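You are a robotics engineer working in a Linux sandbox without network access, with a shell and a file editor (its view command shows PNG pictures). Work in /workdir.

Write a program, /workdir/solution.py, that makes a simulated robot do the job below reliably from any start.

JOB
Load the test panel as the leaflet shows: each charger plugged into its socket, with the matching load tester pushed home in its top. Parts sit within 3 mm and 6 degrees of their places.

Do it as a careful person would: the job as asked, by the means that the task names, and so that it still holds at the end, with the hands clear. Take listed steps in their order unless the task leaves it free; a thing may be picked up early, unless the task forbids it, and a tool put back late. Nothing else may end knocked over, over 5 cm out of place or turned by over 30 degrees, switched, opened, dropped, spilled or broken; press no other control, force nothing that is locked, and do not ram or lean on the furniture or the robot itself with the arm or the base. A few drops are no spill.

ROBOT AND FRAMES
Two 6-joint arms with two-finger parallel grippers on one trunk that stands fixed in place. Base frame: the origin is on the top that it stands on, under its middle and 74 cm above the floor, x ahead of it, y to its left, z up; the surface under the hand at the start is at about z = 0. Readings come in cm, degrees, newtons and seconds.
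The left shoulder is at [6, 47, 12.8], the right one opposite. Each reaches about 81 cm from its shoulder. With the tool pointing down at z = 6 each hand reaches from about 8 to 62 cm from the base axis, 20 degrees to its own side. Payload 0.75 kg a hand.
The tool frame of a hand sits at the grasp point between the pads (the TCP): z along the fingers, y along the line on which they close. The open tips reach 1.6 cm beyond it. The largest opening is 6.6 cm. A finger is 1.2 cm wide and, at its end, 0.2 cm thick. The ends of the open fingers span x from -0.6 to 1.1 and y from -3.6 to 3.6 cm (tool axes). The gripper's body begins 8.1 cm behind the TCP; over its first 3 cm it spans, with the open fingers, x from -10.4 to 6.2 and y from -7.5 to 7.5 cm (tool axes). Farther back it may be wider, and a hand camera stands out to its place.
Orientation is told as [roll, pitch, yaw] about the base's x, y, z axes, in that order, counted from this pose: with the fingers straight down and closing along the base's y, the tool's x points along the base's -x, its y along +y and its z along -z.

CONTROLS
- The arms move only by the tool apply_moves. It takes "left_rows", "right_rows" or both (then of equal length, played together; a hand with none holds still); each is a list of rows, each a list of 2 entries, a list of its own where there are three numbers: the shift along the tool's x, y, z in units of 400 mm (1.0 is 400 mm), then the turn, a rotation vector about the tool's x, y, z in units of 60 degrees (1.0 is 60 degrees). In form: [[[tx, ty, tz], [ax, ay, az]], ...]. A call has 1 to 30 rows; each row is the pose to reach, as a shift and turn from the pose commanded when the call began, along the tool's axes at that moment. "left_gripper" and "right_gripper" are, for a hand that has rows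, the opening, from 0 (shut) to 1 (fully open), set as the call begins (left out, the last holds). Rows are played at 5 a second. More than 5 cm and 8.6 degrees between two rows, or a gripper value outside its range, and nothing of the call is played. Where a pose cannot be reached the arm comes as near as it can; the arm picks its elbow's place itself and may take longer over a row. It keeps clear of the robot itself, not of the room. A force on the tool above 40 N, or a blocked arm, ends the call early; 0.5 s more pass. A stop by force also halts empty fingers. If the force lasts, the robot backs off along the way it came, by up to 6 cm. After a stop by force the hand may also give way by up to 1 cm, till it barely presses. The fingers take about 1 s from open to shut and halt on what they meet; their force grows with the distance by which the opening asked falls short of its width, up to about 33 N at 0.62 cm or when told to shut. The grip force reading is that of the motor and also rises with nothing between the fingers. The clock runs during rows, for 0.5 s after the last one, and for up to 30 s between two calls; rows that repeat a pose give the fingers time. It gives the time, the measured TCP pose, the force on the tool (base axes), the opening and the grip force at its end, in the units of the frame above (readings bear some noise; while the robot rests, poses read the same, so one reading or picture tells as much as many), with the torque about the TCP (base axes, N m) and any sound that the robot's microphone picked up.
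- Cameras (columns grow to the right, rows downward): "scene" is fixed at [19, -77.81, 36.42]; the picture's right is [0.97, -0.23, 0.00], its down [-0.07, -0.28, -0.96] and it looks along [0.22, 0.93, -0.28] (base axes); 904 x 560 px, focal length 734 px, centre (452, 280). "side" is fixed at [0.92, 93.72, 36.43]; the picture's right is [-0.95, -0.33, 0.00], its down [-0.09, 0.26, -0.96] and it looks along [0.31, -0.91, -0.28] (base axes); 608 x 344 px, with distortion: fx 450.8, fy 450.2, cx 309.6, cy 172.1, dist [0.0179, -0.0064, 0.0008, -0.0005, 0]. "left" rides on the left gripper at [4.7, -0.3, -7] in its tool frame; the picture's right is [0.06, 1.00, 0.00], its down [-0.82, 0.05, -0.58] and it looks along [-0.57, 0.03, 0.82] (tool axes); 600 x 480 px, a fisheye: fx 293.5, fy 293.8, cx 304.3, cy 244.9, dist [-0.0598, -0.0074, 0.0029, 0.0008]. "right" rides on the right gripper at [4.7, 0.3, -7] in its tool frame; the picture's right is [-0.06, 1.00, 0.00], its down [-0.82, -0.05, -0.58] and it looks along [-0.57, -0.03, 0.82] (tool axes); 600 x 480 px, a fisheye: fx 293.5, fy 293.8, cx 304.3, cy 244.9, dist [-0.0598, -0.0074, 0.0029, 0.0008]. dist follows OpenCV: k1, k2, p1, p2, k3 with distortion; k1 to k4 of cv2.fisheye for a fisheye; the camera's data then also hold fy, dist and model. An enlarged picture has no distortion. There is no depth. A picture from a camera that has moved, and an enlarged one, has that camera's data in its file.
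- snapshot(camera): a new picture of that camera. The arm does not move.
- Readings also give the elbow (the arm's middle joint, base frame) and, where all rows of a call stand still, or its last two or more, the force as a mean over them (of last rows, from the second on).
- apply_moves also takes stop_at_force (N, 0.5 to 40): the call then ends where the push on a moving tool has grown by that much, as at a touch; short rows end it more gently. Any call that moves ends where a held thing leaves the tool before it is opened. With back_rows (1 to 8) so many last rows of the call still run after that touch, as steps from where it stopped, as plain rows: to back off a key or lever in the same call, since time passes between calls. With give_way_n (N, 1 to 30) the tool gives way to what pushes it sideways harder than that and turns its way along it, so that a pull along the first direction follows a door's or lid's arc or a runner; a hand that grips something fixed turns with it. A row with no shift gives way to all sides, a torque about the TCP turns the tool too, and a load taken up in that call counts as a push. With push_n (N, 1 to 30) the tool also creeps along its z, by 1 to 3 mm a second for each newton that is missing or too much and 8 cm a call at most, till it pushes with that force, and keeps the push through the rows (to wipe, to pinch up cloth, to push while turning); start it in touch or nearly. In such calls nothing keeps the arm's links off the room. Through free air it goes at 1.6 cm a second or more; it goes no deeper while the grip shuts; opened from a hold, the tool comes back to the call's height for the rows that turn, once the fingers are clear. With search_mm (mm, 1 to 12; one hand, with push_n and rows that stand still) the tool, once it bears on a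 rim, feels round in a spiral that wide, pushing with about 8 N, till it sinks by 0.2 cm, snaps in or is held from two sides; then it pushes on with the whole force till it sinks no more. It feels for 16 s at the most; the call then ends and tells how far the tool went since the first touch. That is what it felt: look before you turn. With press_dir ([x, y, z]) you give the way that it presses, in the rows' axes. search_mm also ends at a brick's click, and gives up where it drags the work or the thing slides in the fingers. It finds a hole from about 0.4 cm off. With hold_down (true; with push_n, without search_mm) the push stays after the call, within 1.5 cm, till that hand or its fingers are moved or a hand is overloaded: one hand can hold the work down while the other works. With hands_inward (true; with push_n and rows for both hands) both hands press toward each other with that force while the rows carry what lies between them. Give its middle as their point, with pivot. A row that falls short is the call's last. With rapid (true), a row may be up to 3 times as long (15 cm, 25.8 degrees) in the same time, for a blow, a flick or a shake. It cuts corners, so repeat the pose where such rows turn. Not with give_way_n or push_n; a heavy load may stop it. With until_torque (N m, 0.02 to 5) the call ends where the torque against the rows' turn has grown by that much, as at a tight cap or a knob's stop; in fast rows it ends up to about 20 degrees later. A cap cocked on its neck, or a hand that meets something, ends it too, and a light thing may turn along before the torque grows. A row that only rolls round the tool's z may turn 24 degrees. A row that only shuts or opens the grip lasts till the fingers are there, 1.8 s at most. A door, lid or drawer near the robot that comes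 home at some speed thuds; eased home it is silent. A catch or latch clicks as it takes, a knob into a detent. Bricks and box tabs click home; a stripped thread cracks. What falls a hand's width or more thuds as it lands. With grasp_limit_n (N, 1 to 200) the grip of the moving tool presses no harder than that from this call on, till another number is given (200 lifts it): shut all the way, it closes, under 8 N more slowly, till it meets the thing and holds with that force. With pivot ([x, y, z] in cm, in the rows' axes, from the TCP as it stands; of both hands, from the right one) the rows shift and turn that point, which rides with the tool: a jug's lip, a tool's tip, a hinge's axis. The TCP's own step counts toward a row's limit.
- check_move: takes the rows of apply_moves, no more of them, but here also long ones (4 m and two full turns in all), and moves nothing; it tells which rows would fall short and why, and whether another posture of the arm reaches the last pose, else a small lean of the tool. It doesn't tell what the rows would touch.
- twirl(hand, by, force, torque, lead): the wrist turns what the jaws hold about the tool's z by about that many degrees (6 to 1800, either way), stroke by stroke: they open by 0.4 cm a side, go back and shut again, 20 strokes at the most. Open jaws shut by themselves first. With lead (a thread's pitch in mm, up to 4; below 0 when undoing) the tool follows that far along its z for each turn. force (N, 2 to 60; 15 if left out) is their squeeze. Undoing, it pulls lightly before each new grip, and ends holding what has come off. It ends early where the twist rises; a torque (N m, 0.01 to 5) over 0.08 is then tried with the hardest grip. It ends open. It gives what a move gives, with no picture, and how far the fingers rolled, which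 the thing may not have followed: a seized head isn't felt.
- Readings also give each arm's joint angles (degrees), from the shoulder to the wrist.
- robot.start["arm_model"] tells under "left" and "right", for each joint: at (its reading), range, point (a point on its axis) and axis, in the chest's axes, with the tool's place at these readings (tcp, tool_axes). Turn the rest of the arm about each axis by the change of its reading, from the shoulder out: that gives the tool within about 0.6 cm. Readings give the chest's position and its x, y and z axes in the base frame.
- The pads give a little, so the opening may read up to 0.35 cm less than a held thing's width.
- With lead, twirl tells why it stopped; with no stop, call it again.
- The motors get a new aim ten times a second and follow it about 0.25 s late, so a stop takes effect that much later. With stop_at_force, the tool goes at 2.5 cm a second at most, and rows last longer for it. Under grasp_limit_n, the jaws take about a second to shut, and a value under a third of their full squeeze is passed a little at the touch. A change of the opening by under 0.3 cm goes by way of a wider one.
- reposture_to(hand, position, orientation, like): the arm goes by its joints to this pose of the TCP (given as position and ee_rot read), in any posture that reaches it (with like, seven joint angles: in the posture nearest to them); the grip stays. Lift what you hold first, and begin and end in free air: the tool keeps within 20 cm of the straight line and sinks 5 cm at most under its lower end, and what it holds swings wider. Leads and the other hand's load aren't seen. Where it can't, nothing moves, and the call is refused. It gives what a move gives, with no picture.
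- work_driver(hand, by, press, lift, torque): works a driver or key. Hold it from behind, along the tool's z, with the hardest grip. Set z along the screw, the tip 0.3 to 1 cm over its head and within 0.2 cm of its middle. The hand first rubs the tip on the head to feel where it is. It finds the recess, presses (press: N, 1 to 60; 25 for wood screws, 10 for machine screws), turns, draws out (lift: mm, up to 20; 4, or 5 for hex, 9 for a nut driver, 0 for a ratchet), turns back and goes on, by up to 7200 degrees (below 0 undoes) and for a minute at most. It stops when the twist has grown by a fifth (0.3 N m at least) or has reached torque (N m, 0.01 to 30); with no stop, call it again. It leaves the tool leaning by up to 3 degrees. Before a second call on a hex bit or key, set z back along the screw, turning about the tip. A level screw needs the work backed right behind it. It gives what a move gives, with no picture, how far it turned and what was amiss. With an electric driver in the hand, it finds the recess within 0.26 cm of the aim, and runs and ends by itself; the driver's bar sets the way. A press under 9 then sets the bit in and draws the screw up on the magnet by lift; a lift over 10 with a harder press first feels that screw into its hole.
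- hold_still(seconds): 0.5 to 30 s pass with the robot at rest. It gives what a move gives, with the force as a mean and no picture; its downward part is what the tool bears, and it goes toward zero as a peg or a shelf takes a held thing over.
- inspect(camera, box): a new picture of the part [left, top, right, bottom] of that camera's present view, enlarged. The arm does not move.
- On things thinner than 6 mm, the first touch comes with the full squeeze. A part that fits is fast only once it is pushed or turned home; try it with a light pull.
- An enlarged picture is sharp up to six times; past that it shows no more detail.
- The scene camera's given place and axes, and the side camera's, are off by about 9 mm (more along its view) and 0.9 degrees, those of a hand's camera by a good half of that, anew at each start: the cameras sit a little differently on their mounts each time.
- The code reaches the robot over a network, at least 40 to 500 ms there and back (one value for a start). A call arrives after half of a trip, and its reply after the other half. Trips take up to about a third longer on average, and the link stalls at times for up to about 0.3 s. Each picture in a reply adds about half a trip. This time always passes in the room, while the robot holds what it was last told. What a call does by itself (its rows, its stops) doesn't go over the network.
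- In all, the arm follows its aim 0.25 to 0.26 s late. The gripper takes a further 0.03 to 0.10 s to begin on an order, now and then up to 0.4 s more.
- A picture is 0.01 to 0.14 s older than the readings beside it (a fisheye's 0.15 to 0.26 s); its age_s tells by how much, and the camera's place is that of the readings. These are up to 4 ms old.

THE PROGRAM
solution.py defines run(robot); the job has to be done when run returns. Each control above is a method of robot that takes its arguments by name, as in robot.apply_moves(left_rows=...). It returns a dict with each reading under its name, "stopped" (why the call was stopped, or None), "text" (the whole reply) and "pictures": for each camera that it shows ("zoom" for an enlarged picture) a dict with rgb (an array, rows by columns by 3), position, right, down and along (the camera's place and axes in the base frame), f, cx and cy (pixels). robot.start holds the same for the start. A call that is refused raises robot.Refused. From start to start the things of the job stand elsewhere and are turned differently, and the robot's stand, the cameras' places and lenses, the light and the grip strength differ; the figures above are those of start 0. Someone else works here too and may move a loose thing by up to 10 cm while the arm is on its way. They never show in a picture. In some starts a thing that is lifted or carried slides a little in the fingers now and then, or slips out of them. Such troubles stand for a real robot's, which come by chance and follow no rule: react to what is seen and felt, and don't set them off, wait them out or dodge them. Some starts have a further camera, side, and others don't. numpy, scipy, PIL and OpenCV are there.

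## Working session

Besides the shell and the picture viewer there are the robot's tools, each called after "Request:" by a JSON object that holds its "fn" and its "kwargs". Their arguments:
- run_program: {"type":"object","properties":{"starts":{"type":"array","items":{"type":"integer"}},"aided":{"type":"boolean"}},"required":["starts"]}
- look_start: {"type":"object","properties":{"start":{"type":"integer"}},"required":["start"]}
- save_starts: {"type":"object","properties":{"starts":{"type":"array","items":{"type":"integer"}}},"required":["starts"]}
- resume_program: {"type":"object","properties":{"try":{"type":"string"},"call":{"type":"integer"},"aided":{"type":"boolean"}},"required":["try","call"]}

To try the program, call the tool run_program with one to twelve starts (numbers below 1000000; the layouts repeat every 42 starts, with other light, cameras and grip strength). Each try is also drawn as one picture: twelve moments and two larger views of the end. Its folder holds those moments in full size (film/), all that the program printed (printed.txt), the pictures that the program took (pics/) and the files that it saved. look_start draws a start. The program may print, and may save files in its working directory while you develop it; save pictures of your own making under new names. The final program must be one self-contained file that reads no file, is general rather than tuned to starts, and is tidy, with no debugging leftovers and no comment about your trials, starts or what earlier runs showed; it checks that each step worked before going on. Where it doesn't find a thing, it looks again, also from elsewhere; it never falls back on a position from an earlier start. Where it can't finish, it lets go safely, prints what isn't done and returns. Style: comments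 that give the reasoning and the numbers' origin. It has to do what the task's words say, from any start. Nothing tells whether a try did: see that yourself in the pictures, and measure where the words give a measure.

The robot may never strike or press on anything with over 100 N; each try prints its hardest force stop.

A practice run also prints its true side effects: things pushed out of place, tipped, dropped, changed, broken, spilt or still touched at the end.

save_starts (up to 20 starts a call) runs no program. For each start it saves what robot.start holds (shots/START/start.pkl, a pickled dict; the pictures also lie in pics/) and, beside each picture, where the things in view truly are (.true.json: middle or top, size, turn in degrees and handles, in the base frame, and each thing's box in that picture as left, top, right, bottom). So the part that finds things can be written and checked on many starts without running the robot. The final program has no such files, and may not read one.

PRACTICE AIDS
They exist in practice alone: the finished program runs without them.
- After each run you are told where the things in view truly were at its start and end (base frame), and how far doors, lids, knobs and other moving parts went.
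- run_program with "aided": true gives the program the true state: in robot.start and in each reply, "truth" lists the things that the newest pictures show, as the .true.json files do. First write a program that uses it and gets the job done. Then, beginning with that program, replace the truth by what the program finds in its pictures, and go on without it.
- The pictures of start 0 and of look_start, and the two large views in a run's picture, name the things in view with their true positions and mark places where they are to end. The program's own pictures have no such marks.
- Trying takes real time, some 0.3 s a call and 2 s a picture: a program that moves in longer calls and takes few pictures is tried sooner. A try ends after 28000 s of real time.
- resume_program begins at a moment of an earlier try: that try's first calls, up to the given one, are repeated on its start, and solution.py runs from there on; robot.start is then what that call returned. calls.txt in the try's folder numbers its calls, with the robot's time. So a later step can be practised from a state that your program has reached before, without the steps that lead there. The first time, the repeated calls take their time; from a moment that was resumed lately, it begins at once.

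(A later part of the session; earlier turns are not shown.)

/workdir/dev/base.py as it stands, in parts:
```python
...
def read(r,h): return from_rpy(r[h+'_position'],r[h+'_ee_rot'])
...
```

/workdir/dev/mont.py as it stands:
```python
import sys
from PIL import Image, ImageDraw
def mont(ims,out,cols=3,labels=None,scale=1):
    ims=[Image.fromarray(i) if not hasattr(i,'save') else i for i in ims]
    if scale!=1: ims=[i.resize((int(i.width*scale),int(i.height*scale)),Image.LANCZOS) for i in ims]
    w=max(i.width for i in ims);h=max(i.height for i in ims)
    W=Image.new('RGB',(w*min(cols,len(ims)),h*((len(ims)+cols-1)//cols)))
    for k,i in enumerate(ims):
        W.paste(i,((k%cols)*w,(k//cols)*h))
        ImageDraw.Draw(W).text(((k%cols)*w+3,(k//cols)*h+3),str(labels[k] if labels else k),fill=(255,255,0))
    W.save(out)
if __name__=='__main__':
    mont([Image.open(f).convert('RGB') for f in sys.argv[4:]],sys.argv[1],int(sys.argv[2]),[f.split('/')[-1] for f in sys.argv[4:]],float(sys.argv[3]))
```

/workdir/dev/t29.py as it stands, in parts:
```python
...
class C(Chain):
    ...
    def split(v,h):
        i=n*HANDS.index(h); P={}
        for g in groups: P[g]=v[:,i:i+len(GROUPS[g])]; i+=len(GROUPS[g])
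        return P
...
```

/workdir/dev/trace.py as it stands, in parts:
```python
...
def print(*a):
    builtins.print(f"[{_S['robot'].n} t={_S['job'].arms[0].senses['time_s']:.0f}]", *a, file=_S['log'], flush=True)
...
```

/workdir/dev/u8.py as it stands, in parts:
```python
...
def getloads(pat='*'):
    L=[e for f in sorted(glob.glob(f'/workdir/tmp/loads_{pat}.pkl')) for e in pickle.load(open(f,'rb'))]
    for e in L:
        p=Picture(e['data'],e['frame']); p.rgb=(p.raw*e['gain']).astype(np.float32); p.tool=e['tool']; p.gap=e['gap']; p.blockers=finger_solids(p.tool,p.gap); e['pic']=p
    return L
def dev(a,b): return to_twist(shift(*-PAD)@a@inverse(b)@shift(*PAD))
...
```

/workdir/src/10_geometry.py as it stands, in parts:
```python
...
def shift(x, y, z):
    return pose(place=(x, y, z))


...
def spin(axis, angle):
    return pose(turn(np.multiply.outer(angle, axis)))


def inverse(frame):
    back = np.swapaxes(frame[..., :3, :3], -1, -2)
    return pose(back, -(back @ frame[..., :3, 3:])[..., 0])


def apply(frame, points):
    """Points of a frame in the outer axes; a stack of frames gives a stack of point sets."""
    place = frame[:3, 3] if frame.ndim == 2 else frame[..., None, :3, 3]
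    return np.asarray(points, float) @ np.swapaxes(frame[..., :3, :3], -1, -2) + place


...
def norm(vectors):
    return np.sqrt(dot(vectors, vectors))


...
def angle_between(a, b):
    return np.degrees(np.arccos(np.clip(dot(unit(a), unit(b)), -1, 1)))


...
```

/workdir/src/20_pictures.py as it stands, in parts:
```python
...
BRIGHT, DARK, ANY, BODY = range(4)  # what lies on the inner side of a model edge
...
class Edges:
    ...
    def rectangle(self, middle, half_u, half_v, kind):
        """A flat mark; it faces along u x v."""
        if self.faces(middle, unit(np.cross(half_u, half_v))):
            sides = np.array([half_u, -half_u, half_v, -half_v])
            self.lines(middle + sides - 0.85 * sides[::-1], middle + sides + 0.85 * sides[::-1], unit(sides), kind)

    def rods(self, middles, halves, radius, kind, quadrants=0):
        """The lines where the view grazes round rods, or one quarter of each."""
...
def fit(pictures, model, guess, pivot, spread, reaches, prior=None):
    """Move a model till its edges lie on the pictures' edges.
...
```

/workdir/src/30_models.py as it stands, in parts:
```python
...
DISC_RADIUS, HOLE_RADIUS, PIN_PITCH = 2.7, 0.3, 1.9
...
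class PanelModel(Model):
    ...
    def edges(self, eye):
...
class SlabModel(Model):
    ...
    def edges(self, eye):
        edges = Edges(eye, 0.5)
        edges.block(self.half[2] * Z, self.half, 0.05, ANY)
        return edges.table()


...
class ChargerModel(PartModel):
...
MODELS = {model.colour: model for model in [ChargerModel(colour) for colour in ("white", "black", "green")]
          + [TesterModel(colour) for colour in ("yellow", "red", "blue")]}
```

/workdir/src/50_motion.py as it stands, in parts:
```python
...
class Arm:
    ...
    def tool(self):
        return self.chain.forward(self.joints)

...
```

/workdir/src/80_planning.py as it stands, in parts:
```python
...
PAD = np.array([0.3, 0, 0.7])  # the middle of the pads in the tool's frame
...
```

View /workdir/start0/pics/000_scene.png

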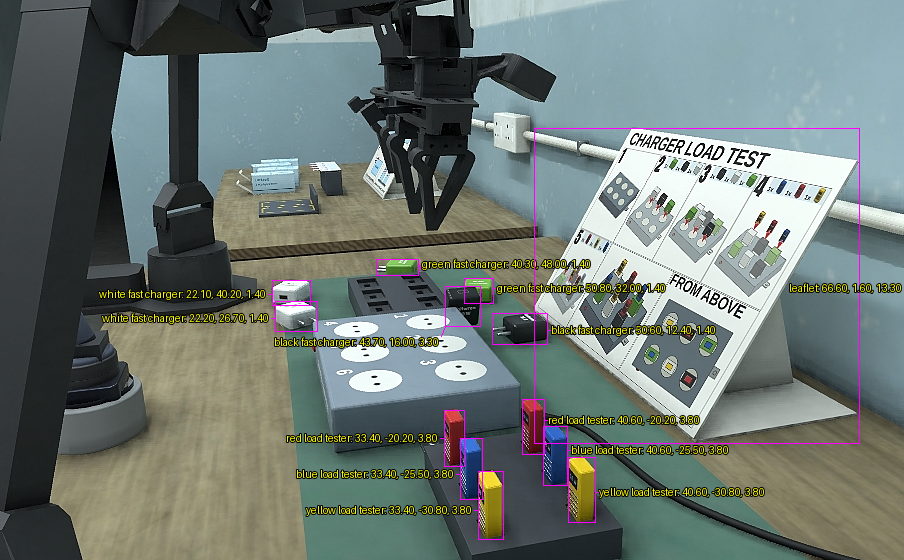

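```bash
cd /workdir; python3 dev/sum.py 019; cat dev/u8.py dev/dump.py dev/harness.py; ls -la runs/019_start19 runs/017_start8; nproc; free -m
```

```text
== 019_start19
55 parts True 23 
59 gre c L seat c4.5 w4.4 49>42t | 4:S -0.2 5s
83 bla c L rest c2.5 w4.4 21>24t
104 bla c L seat c1.9 w4.4 78>12t | 4:S -0.18 4s
128 whi c L seat c5.3 w4.4 48>42u | 4:S -0.09 4s
151 bla c L rest c2.0 w4.4 4>6t
174 bla c L seat c1.9 w4.4 77>12t | 4:S -0.25 4s
200 whi c L rest c1.6 w4.4 2>0t
221 whi c L seat c1.6 w4.4 77>12t | 4:S -0.15 4s
245 gre c L seat c6.7 w4.4 31>60u | miss 0.10/3 | 4:S 0.01 3s
271 yel t R seat c3.4 w1.3 48>48t | 4:S -0.08 4s
294 red t R seat c1.9 w1.3 24>24t | 4:no 0.69 18s | 6:S -0.09 6s
328 blu t R seat c1.0 w1.3 12>12t | 4:S 0.03 5s
352 blu t R seat c2.3 w1.3 30>30t | glance 0.36 | 4:S -0.02 6s
377 yel t R seat c1.2 w1.3 18>18u | 4:S -0.01 3s
401 red t R seat c0.7 w2.2 2>0t | 4:S -0.06 3s | 422 The panel is loaded. | 422 cpu 87 panel [33.12  6.04 -0.04]
== 019_start27
54 parts True 27 
59 gre c L rest c2.9 w4.4 1>0t
82 gre c R seat c2.6 w4.4 72>18t | 4:S -0.3 4s
107 bla c L seat c5.5 w4.4 46>48u | miss 0.19/3 | 4:S -0.12 8s
132 whi c L rest c1.6 w4.4 4>6t
154 whi c R seat c2.7 w4.4 66>24t | 4:S -0.1 5s
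177 bla c R rest c1.9 w4.4 6>6t
198 bla c R seat c2.6 w4.4 72>18t | 4:S -0.23 4s
223 whi c L rest c2.5 w5.0 1>2t
245 whi c R seat c2.5 w4.4 72>18t | 4:S -0.11 4s
269 gre c L rest c2.4 w5.0 2>0t
292 gre c L seat c2.5 w4.4 75>18t | load 0.59/0.60 0.38 22.3 | 306 Setback: the green charger has slid too far in the fingers | 308 Setback: the green charger has slid too far in the fingers | 310 Setback: the green charger has slid too far in the fingers | 312 Setback: the green charger has slid too far in the fingers | 314 Setback: the green charger has slid too far in the fingers | 316 Setback: the green charger has slid too far in the fingers | 318 Setback: the green charger has slid too far in the fingers | load 0.58/0.60 0.41 20.9
335 gre c L seat c3.1 w4.4 62>30u | miss 0.16/3 | 4:S -0.18 7s
364 yel t R seat c0.9 w1.3 6>6u | 4:S 0.04 7s
389 red t R seat c0.7 w1.3 0>0t | 4:S -0.03 4s
412 blu t R seat c0.7 w1.3 2>0t | 4:S 0.01 4s
435 blu t R seat c0.8 w1.3 7>6u | 4:S 0. 4s
458 yel t R seat c0.8 w2.2 6>6t | 4:S 0. 4s
481 red t R seat c0.6 w2.2 4>6t | 4:S -0. 4s | 501 The panel is loaded. | 501 cpu 115 panel [27.75 -8.94  0.05]
== 019_start42
63 parts True 32 
67 gre c L seat c5.5 w4.4 43>48u | 4:S -0.09 5s
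95 bla c L seat c0.9 w4.4 3>12t | 4:S -0.19 4s
121 whi c L seat c6.8 w4.4 37>54t | 4:S -0.18 5s
145 bla c L rest c1.9 w4.4 5>6t
169 bla c R seat c2.7 w4.4 70>24t | load 0.56/0.66 0.46 19.0 | 4:no 0.88 18s | plain:no 0.72 2s | rock:no -1.95 4s | 194 stop: stopped in row 1 (right hand): the force on the tool passed its limit at 52 N (the readings are from after the stop); the co | 195 Setback: the black charger is not home yet | close! black  1.13 87.33 m0.70 l2.5
199 bla c R seat c1.9 w4.4 72>18t | 4:S -0.2 4s
224 whi c L seat c6.1 w4.4 55>36t | 230 stop: row 1 (row 1: the arm would meet the robot's body; short by 0.3 cm and 0.0 degrees) | 232 Setback: the left arm was stopped: row 1 (row 1: the arm would meet the robot's body; short by 0.3 cm and 0.0 degrees)
236 whi c L seat c7.5 w4.4 43>48u | 4:S -0.06 4s
261 gre c L seat c5.6 w4.4 38>54t | 4:S -0.18 4s
287 yel t R seat c2.3 w1.3 35>36t | miss 0.06/3 | 4:S 0.03 10s
313 red t R seat c1.2 w1.3 18>18t | 4:S 0.04 5s
336 blu t R seat c0.7 w2.2 5>6t | 4:S 0.04 3s
359 blu t R seat c1.6 w1.3 24>24u | 4:S 0.01 4s
382 yel t R seat c0.8 w1.3 6>6u | 4:S 0.02 4s
405 red t R seat c0.7 w2.2 0>0t | 4:S -0.05 4s | 429 The panel is loaded. | 429 cpu 102 panel [32.92  1.44  0.32]
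== 019_start82
56 parts True 42 
61 gre c L seat c4.6 w4.4 43>48u | 4:S -0.19 9s
85 bla c L rest c1.8 w4.4 4>0t
106 bla c L seat c2.5 w4.4 72>18t | 4:S -0.3 6s
130 whi c L seat c4.4 w4.4 49>42t | glance 0.09 NONE | 133 Setback: the white charger is no longer where it was | close! white  0.84 11.59 m0.00 l-6.5 | 137 Setback: the white charger is not where it was
160 parts True 49 
165 whi c L seat c4.8 w4.4 44>48u | 4:no 0.11 4s | load 0.41/0.44 0.03 2.1 | plain:no 0.06 2s | 184 stop: stopped in row 4 (left hand): the force on the tool passed its limit at 40 N (the readings are from after the stop); the com | rock:no -0.05 1s | 186 Setback: the white charger is not home yet
190 whi c L seat c0.5 w4.4 6>6u | plain:S -0.32 2s
206 bla c L rest c1.8 w4.4 2>0t
227 bla c L seat c2.4 w4.4 78>12t | 4:S -0.33 9s
251 whi c L seat c7.0 w4.4 50>42t | 253 stop: row 10 (row 10: the arm would meet the robot's body; short by 0.4 cm and 3.0 degrees) | 253 Setback: the left arm was stopped: row 10 (row 10: the arm would meet the robot's body; short by 0.4 cm and 3.0 degrees)
257 whi c L seat c8.9 w4.4 45>48u | 261 stop: row 2 (row 2: the arm would meet the robot's body; short by 0.4 cm and 0.0 degrees) | 263 Setback: the left arm was stopped: row 2 (row 2: the arm would meet the robot's body; short by 0.4 cm and 0.0 degrees)
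267 gre c L rest c1.8 w4.4 5>6t
288 gre c L seat c2.3 w4.4 78>12t | 4:S -0.31 4s
313 whi c L seat c9.0 w4.4 50>42t | 315 stop: row 10 (row 10: the arm would meet the robot's body; short by 0.4 cm and 3.0 degrees) | 315 Setback: the left arm was stopped: row 10 (row 10: the arm would meet the robot's body; short by 0.4 cm and 3.0 degrees)
319 whi c L seat c10.8 w4.4 56>36t | glance 0.71 NONE | 322 Setback: the white charger is no longer where it was
327 whi c L seat c10.9 w4.4 45>48u | 331 stop: row 3 (row 3: the arm would meet the robot's body; short by 0.8 cm and 0.0 degrees) | 333 Setback: the left arm was stopped: row 3 (row 3: the arm would meet the robot's body; short by 0.8 cm and 0.0 degrees)
337 whi c L rest c6.1 w4.4 14>0t | 342 stop: row 2 (row 2: the arm would meet the robot's body; short by 0.8 cm and 0.0 degrees) | 344 Setback: the left arm was stopped: row 2 (row 2: the arm would meet the robot's body; short by 0.8 cm and 0.0 degrees)
348 whi c L seat c12.3 w4.4 38>54t | 350 stop: row 9 (row 9: the arm would meet the robot's body; short by 0.4 cm and 4.0 degrees) | 350 Setback: the left arm was stopped: row 9 (row 9: the arm would meet the robot's body; short by 0.4 cm and 4.0 degrees)
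354 whi c L seat c12.9 w4.4 45>48u | 358 stop: row 2 (row 2: the arm would meet the robot's body; short by 0.6 cm and 0.0 degrees) | 360 Setback: the left arm was stopped: row 2 (row 2: the arm would meet the robot's body; short by 0.6 cm and 0.0 degrees)
364 whi c L rest c7.7 w4.4 22>18t
385 whi c L seat c2.0 w4.4 78>12t | 4:S -0.21 3s
410 yel t R seat c5.2 w1.3 60>60u | miss 0.33/3 | 4:S -0.15 5s
435 red t L seat c1.7 w1.3 24>24u | 4:S 0.01 4s
461 blu t R seat c1.4 w1.3 18>18t | 4:S -0.08 7s
484 blu t L seat c2.9 w1.3 36>36u | miss 0.52/3 | 4:S 0.01 4s
512 yel t R seat c1.9 w1.3 24>24t | 4:S -0.11 6s
537 red t R seat c1.0 w1.3 12>12u | 4:S -0.09 5s | 557 The panel is loaded. | 557 cpu 168 panel [33.24 10.75 -0.27]
exec(open('/workdir/dev/load.py').read())
def getloads(pat='*'):
    L=[e for f in sorted(glob.glob(f'/workdir/tmp/loads_{pat}.pkl')) for e in pickle.load(open(f,'rb'))]
    for e in L:
        p=Picture(e['data'],e['frame']); p.rgb=(p.raw*e['gain']).astype(np.float32); p.tool=e['tool']; p.gap=e['gap']; p.blockers=finger_solids(p.tool,p.gap); e['pic']=p
    return L
def dev(a,b): return to_twist(shift(*-PAD)@a@inverse(b)@shift(*PAD))
if __name__=='__main__':
    L=getloads(); ims=[]
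    for e in L:
        if (e['run'],e['n']) in [('019_start27',305),('019_start42',182),('019_start42',211)] or abs(dev(e['after'],e['before'])[4])>10 and e['run'].startswith('017'):
            m=MODELS[e['colour']]; print(e['run'],e['n'],dev(e['after'],e['before']))
            ims.append(np.vstack([cv2.resize(draw(e['pic'],[(m,e['tool']@h)]),(420,420),interpolation=cv2.INTER_AREA) for h in (e['before'],e['after'])]))
    cv2.imwrite('tmp/a.png',np.hstack(ims[:4])[...,::-1]); print(e['pic'].size)
# replay a run with its own code and keep the inputs of see_load and glance
import os,sys,pickle,glob
os.environ["OPENBLAS_NUM_THREADS"]="1"
name=sys.argv[1]; d=f'/workdir/runs/{name}'; os.makedirs(f'/workdir/tmp/rep/{name}',exist_ok=True); os.chdir(f'/workdir/tmp/rep/{name}')
exec(compile(open(d+'/solution.py').read(),'sol','exec'))
loads=[]; glances=[]
@_wrap(Handler,'see_load')
def _(old,s,a):
    h=a.hold.copy(); old(s,a); r=_S['robot']; data=r.old[r.n][2]['pictures']['zoom']; p=a.picture(data)
    loads.append(dict(run=name,n=r.n,data=data,frame=p.frame,tool=p.tool,gap=p.gap,gain=a.gain,colour=a.part.model.colour,before=h,after=a.hold.copy(),part=id(a.part),first=getattr(a,'fresh',False))); a.fresh=False
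@_wrap(Handler,'pick')
def _(old,s,p,c): old(s,p,c); c.arm.fresh=True
@_wrap(Scout,'glance')
def _(old,s,a,part):
    f=part.frame.copy(); res=old(s,a,part); r=_S['robot']; data=r.old[r.n][2]['pictures']['zoom']; p=a.picture(data)
    glances.append(dict(run=name,n=r.n,data=data,frame=p.frame,tool=p.tool,gap=p.gap,gain=a.gain,colour=part.model.colour,before=f,after=res,solids=[(x.points,x.planes) for x in s.bench.solids([part])],sil=_S['sil'])); return res
try: run(Tape(None,name,out=None))
except SystemExit as e: builtins.print(e)
pickle.dump(loads,open(f'/workdir/tmp/loads_{name}.pkl','wb')); pickle.dump(glances,open(f'/workdir/tmp/glances_{name}.pkl','wb')); builtins.print(name,len(loads),len(glances))
# records every call so that a try can be replayed offline or resumed
import pickle,zlib,os,json,glob
class Tape:
    def __init__(s,robot=None,source=None,upto=0,out='tape.pkl'):
        s.robot=robot; s.seen=[]; s.n=0; s.old=[]; s.upto=upto
        if source:
            with open((glob.glob(f'/workdir/runs/{source}')+glob.glob(f'/workdir/runs/{source}*'))[0]+'/tape.pkl','rb') as f:
                while True:
                    try: s.old.append(pickle.load(f))
                    except Exception: break
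        s.f=open(out,'wb') if out else None
        s.start=s.old[0][2] if source else robot.start
        s.Refused=robot.Refused if robot else type('Refused',(Exception,),{})
        s.put(('start',{},s.start))
    def put(s,e):
        if s.f: pickle.dump(e,s.f); s.f.flush()
        s.seen.append((e[0],e[1],{"truth":e[2].get("truth")} if isinstance(e[2],dict) else e[2]))
    def __getattr__(s,name):
        def call(**kw):
            s.n+=1
            if s.old and (s.n<=s.upto or s.robot is None):
                if s.n>=len(s.old): raise SystemExit('end of tape')
                e=s.old[s.n]
                if e[0]!=name: raise SystemExit(f'tape diverged at {s.n}: {e[0]} vs {name}')
            else:
                try: e=(name,kw,getattr(s.robot,name)(**kw))
                except s.Refused as x: e=(name,kw,str(x))
            s.put(e)
            if isinstance(e[2],str): raise s.Refused(e[2])
            return e[2]
        return call
def read_tape(name): return Tape(None,name,out=None).old
runs/017_start8:
total 1872
drwxr-xr-x  2 agent agent    4096 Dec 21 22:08 .
drwxr-xr-x 37 agent agent    4096 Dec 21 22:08 ..
-rw-r--r--  1 agent agent   10887 Jan  1  1970 calls.txt
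-rw-r--r--  1 agent agent 1774714 Jan  1  1970 film.png
-rw-r--r--  1 agent agent   11736 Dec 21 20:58 log.txt
-rw-r--r--  1 agent agent       0 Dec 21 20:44 printed.txt
-rw-r--r--  1 agent agent  104101 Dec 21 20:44 solution.py

runs/019_start19:
total 1772
drwxr-xr-x  2 agent agent    4096 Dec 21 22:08 .
drwxr-xr-x 37 agent agent    4096 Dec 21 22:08 ..
-rw-r--r--  1 agent agent    9555 Jan  1  1970 calls.txt
-rw-r--r--  1 agent agent 1670237 Jan  1  1970 film.png
-rw-r--r--  1 agent agent    9211 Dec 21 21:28 log.txt
-rw-r--r--  1 agent agent       0 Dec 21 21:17 printed.txt
-rw-r--r--  1 agent agent  106663 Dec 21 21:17 solution.py
2
               total        used        free      shared  buff/cache   available
Mem:            3984         286        3317          13         606        3698
Swap:              0           0           0
```

```bash
cd /workdir; mkdir -p bak/05; cp -r src bak/05/; cat dev/load.py; ls -la tmp/*.pkl | head -40; python3 dev/u8.py; df -h /workdir | tail -1
```

```text
import os
os.environ["OPENBLAS_NUM_THREADS"]="1"; os.environ["OMP_NUM_THREADS"]="1"
import glob,pickle,sys,time,json
sys.path.insert(0,'/workdir/dev')
for _f in sorted(glob.glob('/workdir/src/*.py')): exec(compile(open(_f).read(),_f,'exec'))
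from mont import mont
np.set_printoptions(precision=2,suppress=True,linewidth=170)
def readpose(r,h): return pose(Rotation.from_euler('xyz',r[h+'_ee_rot'],degrees=True).as_matrix()@np.diag([-1.,1,-1]),r[h+'_position'])
def draw(pic,items,gamma=.7,crop=None,scale=1):
    im=(255*np.clip(pic.rgb/255,0,1)**gamma).astype(np.uint8)
    if scale!=1: im=cv2.resize(im,None,fx=scale,fy=scale,interpolation=cv2.INTER_CUBIC)
    allp=[]
    for k,(m,T) in enumerate(items):
        rows=m.edges(apply(inverse(T),pic.eye)); P=apply(T,rows[:,:3]); ok=pic.shows(P); uv=(pic.project(P)+.5)*scale-.5
        if k==0: allp=uv
        for (u,v),o in zip(uv,ok):
            if 0<=u<im.shape[1]-1 and 0<=v<im.shape[0]-1: im[int(round(v)),int(round(u))]=(255,0,255) if o else (0,120,255)
    if crop:
        c=(allp.min(0)+allp.max(0))/2; im=cv2.getRectSubPix(im,(crop,crop),(float(round(c[0])+.5),float(round(c[1])+.5)))
    return im
def truth(s):
    th={}
    for f in glob.glob(f'/workdir/shots/{s%42}/pics/*.true.json'):
        for t in json.load(open(f))['things']: th[(t['name'],tuple(t['centre']))]=t
    return list(th.values())
cv2.setNumThreads(1)
-rw-r--r-- 1 agent agent  1915174 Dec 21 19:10 tmp/colours.pkl
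-rw-r--r-- 1 agent agent 33848865 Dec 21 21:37 tmp/glances_017_start0.pkl
-rw-r--r-- 1 agent agent 31667484 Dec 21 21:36 tmp/glances_017_start8.pkl
-rw-r--r-- 1 agent agent 29482429 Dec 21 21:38 tmp/glances_019_start19.pkl
-rw-r--r-- 1 agent agent 32757308 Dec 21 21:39 tmp/glances_019_start27.pkl
-rw-r--r-- 1 agent agent 29482440 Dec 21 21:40 tmp/glances_019_start42.pkl
-rw-r--r-- 1 agent agent 38217245 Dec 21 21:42 tmp/glances_019_start82.pkl
-rw-r--r-- 1 agent agent  8649324 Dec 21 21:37 tmp/loads_017_start0.pkl
-rw-r--r-- 1 agent agent 20541929 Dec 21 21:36 tmp/loads_017_start8.pkl
-rw-r--r-- 1 agent agent 18379657 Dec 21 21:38 tmp/loads_019_start19.pkl
-rw-r--r-- 1 agent agent 28109857 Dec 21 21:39 tmp/loads_019_start27.pkl
-rw-r--r-- 1 agent agent 18379656 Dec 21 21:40 tmp/loads_019_start42.pkl
-rw-r--r-- 1 agent agent 18379643 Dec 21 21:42 tmp/loads_019_start82.pkl
-rw-r--r-- 1 agent agent     2124 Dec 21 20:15 tmp/parts_0.pkl
-rw-r--r-- 1 agent agent     2124 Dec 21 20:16 tmp/parts_1.pkl
-rw-r--r-- 1 agent agent     2124 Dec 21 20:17 tmp/parts_11.pkl
-rw-r--r-- 1 agent agent     2124 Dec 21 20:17 tmp/parts_18.pkl
-rw-r--r-- 1 agent agent     2124 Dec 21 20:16 tmp/parts_2.pkl
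-rw-r--r-- 1 agent agent     2124 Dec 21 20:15 tmp/parts_21.pkl
-rw-r--r-- 1 agent agent     2124 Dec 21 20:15 tmp/parts_30.pkl
-rw-r--r-- 1 agent agent     2124 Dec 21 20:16 tmp/parts_35.pkl
-rw-r--r-- 1 agent agent     2124 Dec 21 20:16 tmp/parts_38.pkl
-rw-r--r-- 1 agent agent     2124 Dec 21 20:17 tmp/parts_40.pkl
-rw-r--r-- 1 agent agent     2124 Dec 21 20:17 tmp/parts_41.pkl
-rw-r--r-- 1 agent agent     2124 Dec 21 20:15 tmp/parts_9.pkl
-rw-r--r-- 1 agent agent   428768 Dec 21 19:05 tmp/sight.pkl
017_start8 68 [ 0.45  0.07  0.27  0.62 22.96  0.51]
017_start8 71 [ -0.19  -0.02  -0.33   0.86 -17.37   0.18]
019_start27 305 [ -0.38   0.04  -0.28   0.65 -22.32  -0.75]
019_start42 182 [ -0.46   0.02  -0.22   2.36 -18.97   0.38]
019_start42 211 [ 0.08  0.03  0.02  0.77  0.05 -0.52]
[600 600]
/dev/vda        252G  2.3G   79G   3% /
```

View /workdir/tmp/a.png

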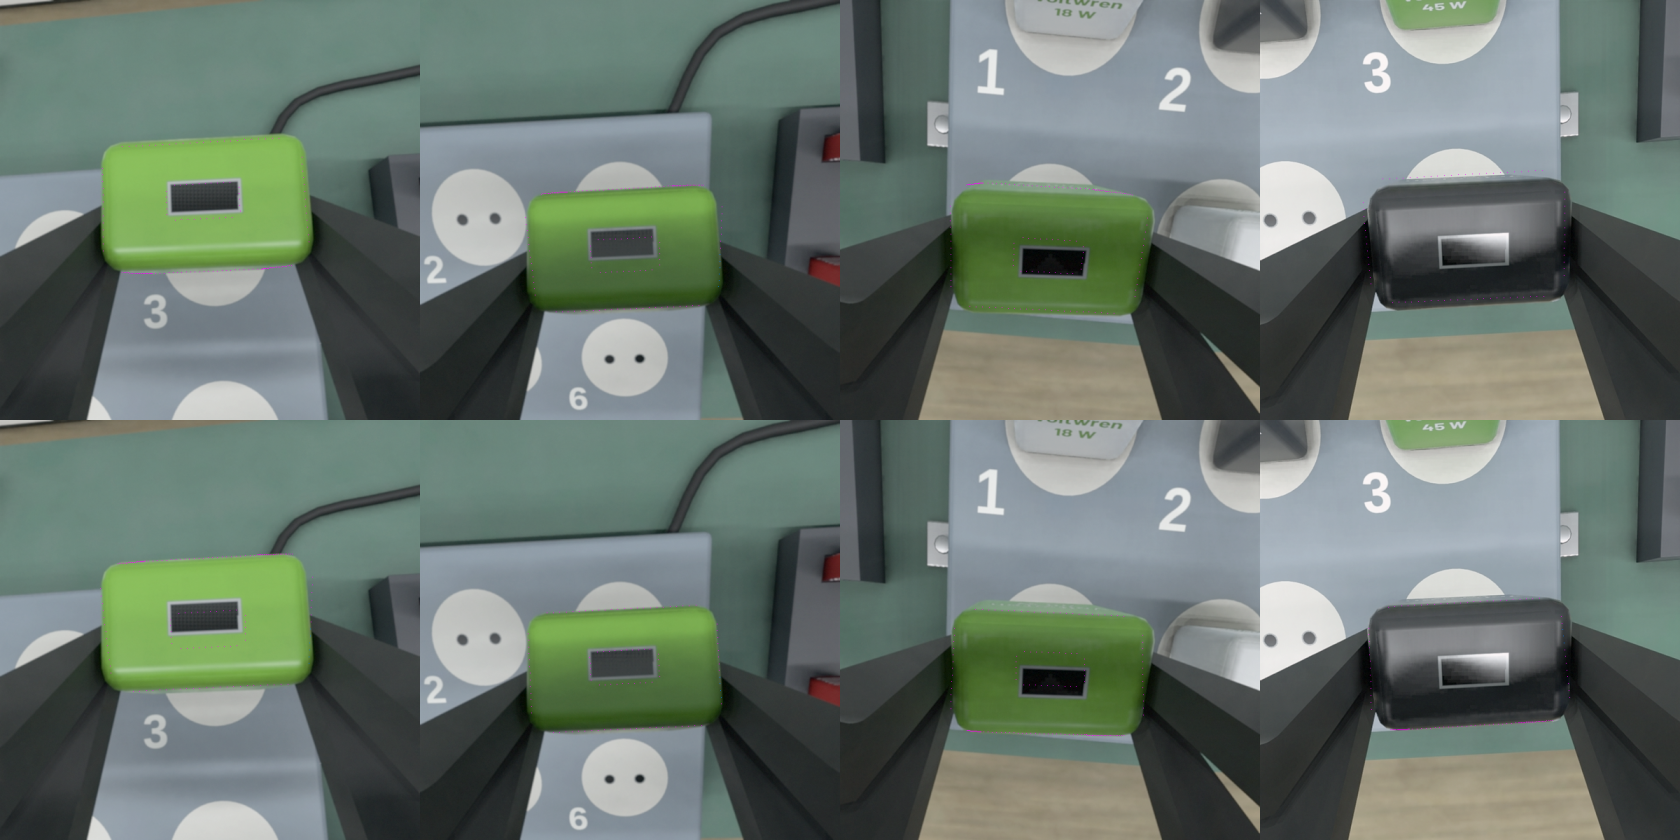

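```bash
cd /workdir; cat > dev/v1.py <<'E'
exec(open('/workdir/dev/u8.py').read().split("if __name__")[0])
L=getloads()
for e in L:
    if not e['first']: continue
    m=MODELS[e['colour']]; p=e['pic']; pads=p.tool@shift(*PAD); g=p.tool@e['before']
    t=fit([p],m,g,pads,[0.2,0.1,0.2,2,2,2],[0.4,0.25,0.15,0.1])
    w=fit([p],m,g,pads,[0.6,0.1,0.6,2.5,10,3],[0.5,0.3,0.18,0.1])
    eye=apply(inverse(g),p.eye)
    d1=dev(inverse(p.tool)@t.frame,e['before']); d2=dev(inverse(p.tool)@w.frame,e['before'])
    print(e['run'][-7:],e['n'],e['colour'][:3],f"view {angle_between(eye,Z):.0f} tight {t.support:.2f} {d1[0]:.2f} {d1[2]:.2f} {d1[4]:.1f} | wide {w.support:.2f} {d2[0]:.2f} {d2[2]:.2f} {d2[4]:.1f} sd {np.sqrt(w.covariance[4,4]):.1f}")
E
python3 dev/v1.py
```

```text
_start0 78 gre view 15 tight 0.58 -0.11 -0.18 -0.0 | wide 0.58 -0.11 -0.18 -0.0 sd 0.4
_start0 164 bla view 63 tight 0.67 0.06 -0.61 -0.7 | wide 0.68 0.06 -0.62 -0.5 sd 0.9
_start0 184 bla view 15 tight 0.69 -0.15 -0.26 -4.4 | wide 0.69 -0.14 -0.27 -4.6 sd 0.4
_start0 227 whi view 21 tight 0.67 0.01 -0.18 -0.9 | wide 0.67 0.01 -0.18 -1.0 sd 0.4
_start0 252 gre view 77 tight 0.73 0.01 -0.17 0.3 | wide 0.72 0.00 -0.17 0.6 sd 1.3
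_start0 315 bla view 15 tight 0.65 -0.11 -0.23 -1.5 | wide 0.65 -0.10 -0.23 -1.6 sd 0.4
_start8 68 gre view 9 tight 0.58 0.13 -0.10 0.8 | wide 0.59 0.16 -0.01 4.3 sd 2.1
_start8 120 bla view 78 tight 0.64 0.01 -0.35 -1.0 | wide 0.68 0.11 -0.51 -5.7 sd 1.0
_start8 165 whi view 16 tight 0.66 -0.24 -0.15 -0.3 | wide 0.66 -0.24 -0.15 -0.3 sd 0.4
_start8 190 bla view 14 tight 0.72 0.14 -0.22 0.1 | wide 0.71 0.14 -0.22 0.1 sd 0.4
_start8 215 whi view 119 tight 0.61 -0.00 -0.09 -1.6 | wide 0.61 0.00 -0.09 -1.9 sd 0.8
_start8 237 whi view 15 tight 0.63 0.03 -0.06 0.8 | wide 0.63 0.02 -0.06 0.8 sd 0.4
_start8 303 gre view 114 tight 0.64 -0.02 -0.18 -1.2 | wide 0.65 -0.01 -0.18 -1.6 sd 0.7
_start8 325 gre view 15 tight 0.61 -0.23 0.13 -0.1 | wide 0.60 -0.24 0.14 -0.0 sd 0.4
_start8 349 yel view 3 tight 0.80 -0.04 0.11 -0.0 | wide 0.80 -0.04 0.16 0.6 sd 7.9
_start8 372 red view 14 tight 0.75 -0.09 -0.01 -0.0 | wide 0.75 -0.09 0.00 0.0 sd 0.6
_start8 395 blu view 37 tight 0.76 0.00 -0.05 -0.9 | wide 0.77 0.03 -0.08 -1.5 sd 1.3
_start8 419 blu view 15 tight 0.79 -0.09 -0.02 -0.0 | wide 0.79 -0.09 -0.02 0.0 sd 0.7
_start8 443 yel view 37 tight 0.77 0.09 0.04 0.6 | wide 0.77 0.08 0.05 0.8 sd 1.3
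_start8 467 red view 32 tight 0.79 -0.12 0.04 0.4 | wide 0.79 -0.13 0.05 0.4 sd 0.4
start19 70 gre view 12 tight 0.68 0.11 -0.18 1.1 | wide 0.68 0.14 -0.16 2.7 sd 2.0
start19 94 bla view 83 tight 0.74 0.03 -0.09 1.8 | wide 0.75 0.04 -0.11 2.9 sd 1.2
start19 116 bla view 17 tight 0.73 -0.10 -0.10 -0.6 | wide 0.73 -0.10 -0.10 -0.7 sd 0.4
start19 139 whi view 65 tight 0.55 -0.05 -0.08 -0.3 | wide 0.55 -0.05 -0.08 -0.4 sd 1.1
start19 162 bla view 64 tight 0.76 -0.09 0.02 2.6 | wide 0.76 -0.10 0.00 3.5 sd 1.1
start19 186 bla view 18 tight 0.70 -0.15 0.13 -0.6 | wide 0.70 -0.16 0.15 -0.5 sd 0.4
start19 211 whi view 116 tight 0.63 0.02 -0.06 -1.0 | wide 0.63 0.02 -0.06 -1.2 sd 0.8
start19 233 whi view 16 tight 0.65 -0.02 -0.01 -0.5 | wide 0.65 -0.02 -0.01 -0.5 sd 0.4
start19 258 gre view 86 tight 0.74 0.07 -0.24 -0.1 | wide 0.74 0.07 -0.25 -0.3 sd 1.4
start19 282 yel view 15 tight 0.61 0.07 0.04 0.2 | wide 0.61 0.07 0.05 0.2 sd 0.8
start19 305 red view 8 tight 0.75 -0.08 0.11 -0.2 | wide 0.76 -0.10 0.15 -0.2 sd 0.4
start19 339 blu view 19 tight 0.77 0.10 -0.06 -0.4 | wide 0.77 0.11 -0.08 -0.5 sd 0.7
start19 363 blu view 2 tight 0.81 -0.05 0.02 0.1 | wide 0.81 -0.05 0.03 0.5 sd 8.0
start19 388 yel view 47 tight 0.73 -0.18 0.01 -0.6 | wide 0.75 -0.19 0.02 -0.4 sd 1.5
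start19 412 red view 32 tight 0.78 -0.06 0.19 -1.0 | wide 0.78 -0.08 0.21 -0.8 sd 0.4
start27 71 gre view 111 tight 0.59 0.11 -0.00 0.6 | wide 0.59 0.11 -0.00 0.7 sd 0.7
start27 93 gre view 10 tight 0.58 -0.07 -0.01 1.3 | wide 0.58 -0.08 0.01 1.4 sd 0.4
start27 118 bla view 73 tight 0.63 -0.01 -0.01 -1.2 | wide 0.65 0.10 -0.17 -5.4 sd 0.9
start27 143 whi view 67 tight 0.55 0.06 -0.11 1.0 | wide 0.56 0.05 -0.12 1.4 sd 1.1
start27 165 whi view 5 tight 0.62 0.10 -0.14 1.7 | wide 0.65 0.16 -0.14 3.5 sd 0.3
start27 188 bla view 64 tight 0.71 -0.04 -0.01 0.6 | wide 0.73 -0.05 -0.02 0.8 sd 1.1
start27 210 bla view 11 tight 0.59 -0.10 -0.07 0.3 | wide 0.64 -0.19 -0.02 -1.4 sd 0.3
start27 234 whi view 85 tight 0.51 -0.06 0.05 1.2 | wide 0.52 -0.08 0.04 1.9 sd 1.2
start27 256 whi view 11 tight 0.63 0.08 -0.06 0.5 | wide 0.63 0.08 -0.06 0.5 sd 0.4
start27 281 gre view 85 tight 0.70 0.06 -0.01 0.6 | wide 0.70 0.06 -0.01 0.6 sd 1.0
start27 305 gre view 10 tight 0.59 -0.03 -0.11 -0.5 | wide 0.59 -0.04 -0.12 -1.3 sd 2.2
start27 349 gre view 55 tight 0.66 -0.21 -0.02 0.6 | wide 0.66 -0.22 -0.01 1.0 sd 0.7
start27 376 yel view 35 tight 0.82 0.21 -0.11 0.8 | wide 0.82 0.23 -0.14 0.6 sd 1.1
start27 400 red view 29 tight 0.81 0.04 -0.01 0.1 | wide 0.82 0.05 -0.01 0.1 sd 1.0
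start27 423 blu view 29 tight 0.83 0.02 -0.06 -0.5 | wide 0.82 0.04 -0.08 -0.7 sd 0.9
start27 446 blu view 33 tight 0.79 0.03 -0.02 0.6 | wide 0.79 0.02 -0.01 0.8 sd 1.1
start27 469 yel view 23 tight 0.82 -0.04 -0.06 -0.1 | wide 0.82 -0.03 -0.06 -0.1 sd 0.5
start27 492 red view 23 tight 0.82 -0.03 -0.14 1.2 | wide 0.82 -0.02 -0.15 1.2 sd 0.5
start42 78 gre view 73 tight 0.72 -0.13 -0.04 0.5 | wide 0.72 -0.13 -0.04 0.6 sd 0.8
start42 109 bla view 16 tight 0.73 -0.03 -0.04 -1.0 | wide 0.73 -0.03 -0.05 -1.0 sd 0.3
start42 132 whi view 24 tight 0.69 -0.09 0.01 -0.1 | wide 0.69 -0.09 0.01 -0.1 sd 0.4
start42 158 bla view 66 tight 0.72 0.01 -0.03 1.1 | wide 0.72 -0.00 -0.04 1.5 sd 1.0
start42 182 bla view 7 tight 0.54 -0.13 -0.06 0.6 | wide 0.56 -0.07 -0.06 3.3 sd 4.3
start42 211 bla view 13 tight 0.67 0.07 0.02 0.1 | wide 0.68 0.08 0.02 0.0 sd 0.3
start42 247 whi view 73 tight 0.56 -0.08 -0.04 -0.0 | wide 0.56 -0.08 -0.04 0.2 sd 1.6
start42 273 gre view 25 tight 0.63 0.03 -0.18 1.3 | wide 0.63 0.03 -0.19 1.4 sd 0.4
start42 298 yel view 4 tight 0.85 0.04 -0.02 -0.1 | wide 0.86 0.02 -0.06 -1.2 sd 7.2
start42 324 red view 13 tight 0.80 0.03 -0.15 0.1 | wide 0.80 0.04 -0.17 0.1 sd 0.6
start42 347 blu view 24 tight 0.83 -0.11 -0.11 1.1 | wide 0.83 -0.11 -0.11 1.1 sd 0.5
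start42 370 blu view 54 tight 0.78 0.10 -0.02 -0.0 | wide 0.77 0.12 -0.04 -0.5 sd 1.7
start42 393 yel view 36 tight 0.82 0.00 -0.01 -0.4 | wide 0.82 0.01 -0.02 -0.5 sd 1.1
start42 416 red view 31 tight 0.79 -0.13 -0.00 -0.0 | wide 0.79 -0.13 0.01 -0.0 sd 0.4
start82 73 gre view 74 tight 0.71 -0.08 0.03 -0.6 | wide 0.71 -0.13 0.11 2.1 sd 0.8
start82 96 bla view 116 tight 0.70 -0.08 -0.22 -0.7 | wide 0.71 -0.07 -0.22 -0.8 sd 0.8
start82 118 bla view 11 tight 0.68 -0.08 -0.11 -1.7 | wide 0.62 -0.08 -0.15 -3.5 sd 0.4
start82 176 whi view 74 tight 0.57 -0.09 -0.19 -1.5 | wide 0.58 -0.08 -0.20 -2.1 sd 1.0
start82 217 bla view 59 tight 0.72 -0.00 -0.08 -0.6 | wide 0.72 -0.00 -0.08 -0.8 sd 1.2
start82 239 bla view 16 tight 0.70 -0.14 -0.07 0.1 | wide 0.70 -0.14 -0.07 0.1 sd 0.4
start82 278 gre view 66 tight 0.62 -0.04 -0.00 0.5 | wide 0.62 -0.04 -0.01 0.7 sd 1.0
start82 300 gre view 16 tight 0.61 -0.07 -0.07 -0.7 | wide 0.61 -0.07 -0.06 -0.7 sd 0.4
start82 375 whi view 78 tight 0.50 -0.19 -0.01 1.3 | wide 0.52 -0.21 -0.01 1.9 sd 0.9
start82 397 whi view 16 tight 0.67 0.05 -0.04 0.3 | wide 0.51 -0.05 0.02 -3.8 sd 0.5
start82 421 yel view 83 tight 0.76 0.20 -0.03 0.5 | wide 0.74 0.21 -0.20 0.2 sd 2.2
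start82 447 red view 52 tight 0.79 -0.34 -0.07 -1.3 | wide 0.79 -0.35 -0.06 -1.3 sd 1.7
start82 472 blu view 9 tight 0.80 0.06 -0.06 -0.0 | wide 0.80 0.06 -0.06 -0.1 sd 0.4
start82 499 blu view 63 tight 0.74 -0.14 0.14 -1.2 | wide 0.75 -0.12 0.14 -2.2 sd 2.1
start82 524 yel view 4 tight 0.81 0.11 -0.04 -0.3 | wide 0.82 0.13 -0.06 -0.2 sd 7.5
start82 548 red view 36 tight 0.79 0.11 -0.00 1.0 | wide 0.79 0.10 0.01 1.4 sd 1.2
```

```bash
cd /workdir; cat > dev/v2.py <<'E'
exec(open('/workdir/dev/u8.py').read().split("if __name__")[0])
L=[e for e in getloads() if e['first'] and MODELS[e['colour']].kind=='charger']
if 'rim' in sys.argv:
    def add_marks(self, edges):
        if self.colour != "black":
            edges.rectangle(self.half[2] * Z, self.PORT[0] * X, self.PORT[1] * Y, DARK)
        else:
            edges.rectangle(self.half[2] * Z, (self.PORT[0]+.07) * X, (self.PORT[1]+.07) * Y, BRIGHT)
        edges.rods(self.tip + np.outer((-0.5, 0.5), PIN_PITCH * Y) + 0.95 * Z, np.array([Z, Z]) * 0.7, 0.2, ANY)
    ChargerModel.add_marks=add_marks
res={}
for e in L:
    m=MODELS[e['colour']]; p=e['pic']; pads=p.tool@shift(*PAD); g=p.tool@e['before']
    t=fit([p],m,g,pads,[0.2,0.1,0.2,2,1,2],[0.4,0.25,0.15,0.1]); true=t.frame
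    view=angle_between(apply(inverse(g),p.eye),Z)
    for slip in ((0,0,0),(0,0,10),(0,0,-10),(0,0,20),(0,0,-20),(0.5,0,0),(-0.5,0,0),(0,-0.7,0)):
        x,z,a=slip
        hold=inverse(p.tool)@pads@shift(x,0,z)@spin(Y,a)@inverse(pads)@true
        def settle(x,z,angle):
            guess=pads@shift(x,0,z)@spin(Y,angle)@shift(*-PAD)@hold
            return fit([p],m,guess,pads,[0.6,0.1,0.6,2.5,10,3],[0.5,0.3,0.18,0.1])
        f0=settle(0,0,0)
        fs=[settle(*s) for s in itertools.product((-0.8,0,0.8),(0,0.8),(-24,-8,8,24))]
        gs=[settle(*s) for s in [(0,0,a) for a in (-30,-20,-10,10,20,30)]+[(0.6,0,0),(-0.6,0,0),(0,0.7,0),(0,1.4,0)]]
        def info(f):
            d=dev(inverse(p.tool)@f.frame,hold); return (f.support,f.count,d[0],d[2],d[4],norm((apply(f.frame,m.tip)-apply(true,m.tip))@true[:3,:2]))
        res[e['run'],e['n'],slip]=(view,e['colour'],[info(f) for f in [f0]+fs+gs])
pickle.dump(res,open(f'/workdir/tmp/v2_{"rim" in sys.argv}.pkl','wb'))
E
(time python3 dev/v2.py) 2>&1 | grep real & (time python3 dev/v2.py rim) 2>&1 | grep real; wait
```

```text
real	5m5.984s
real	5m16.813s
```

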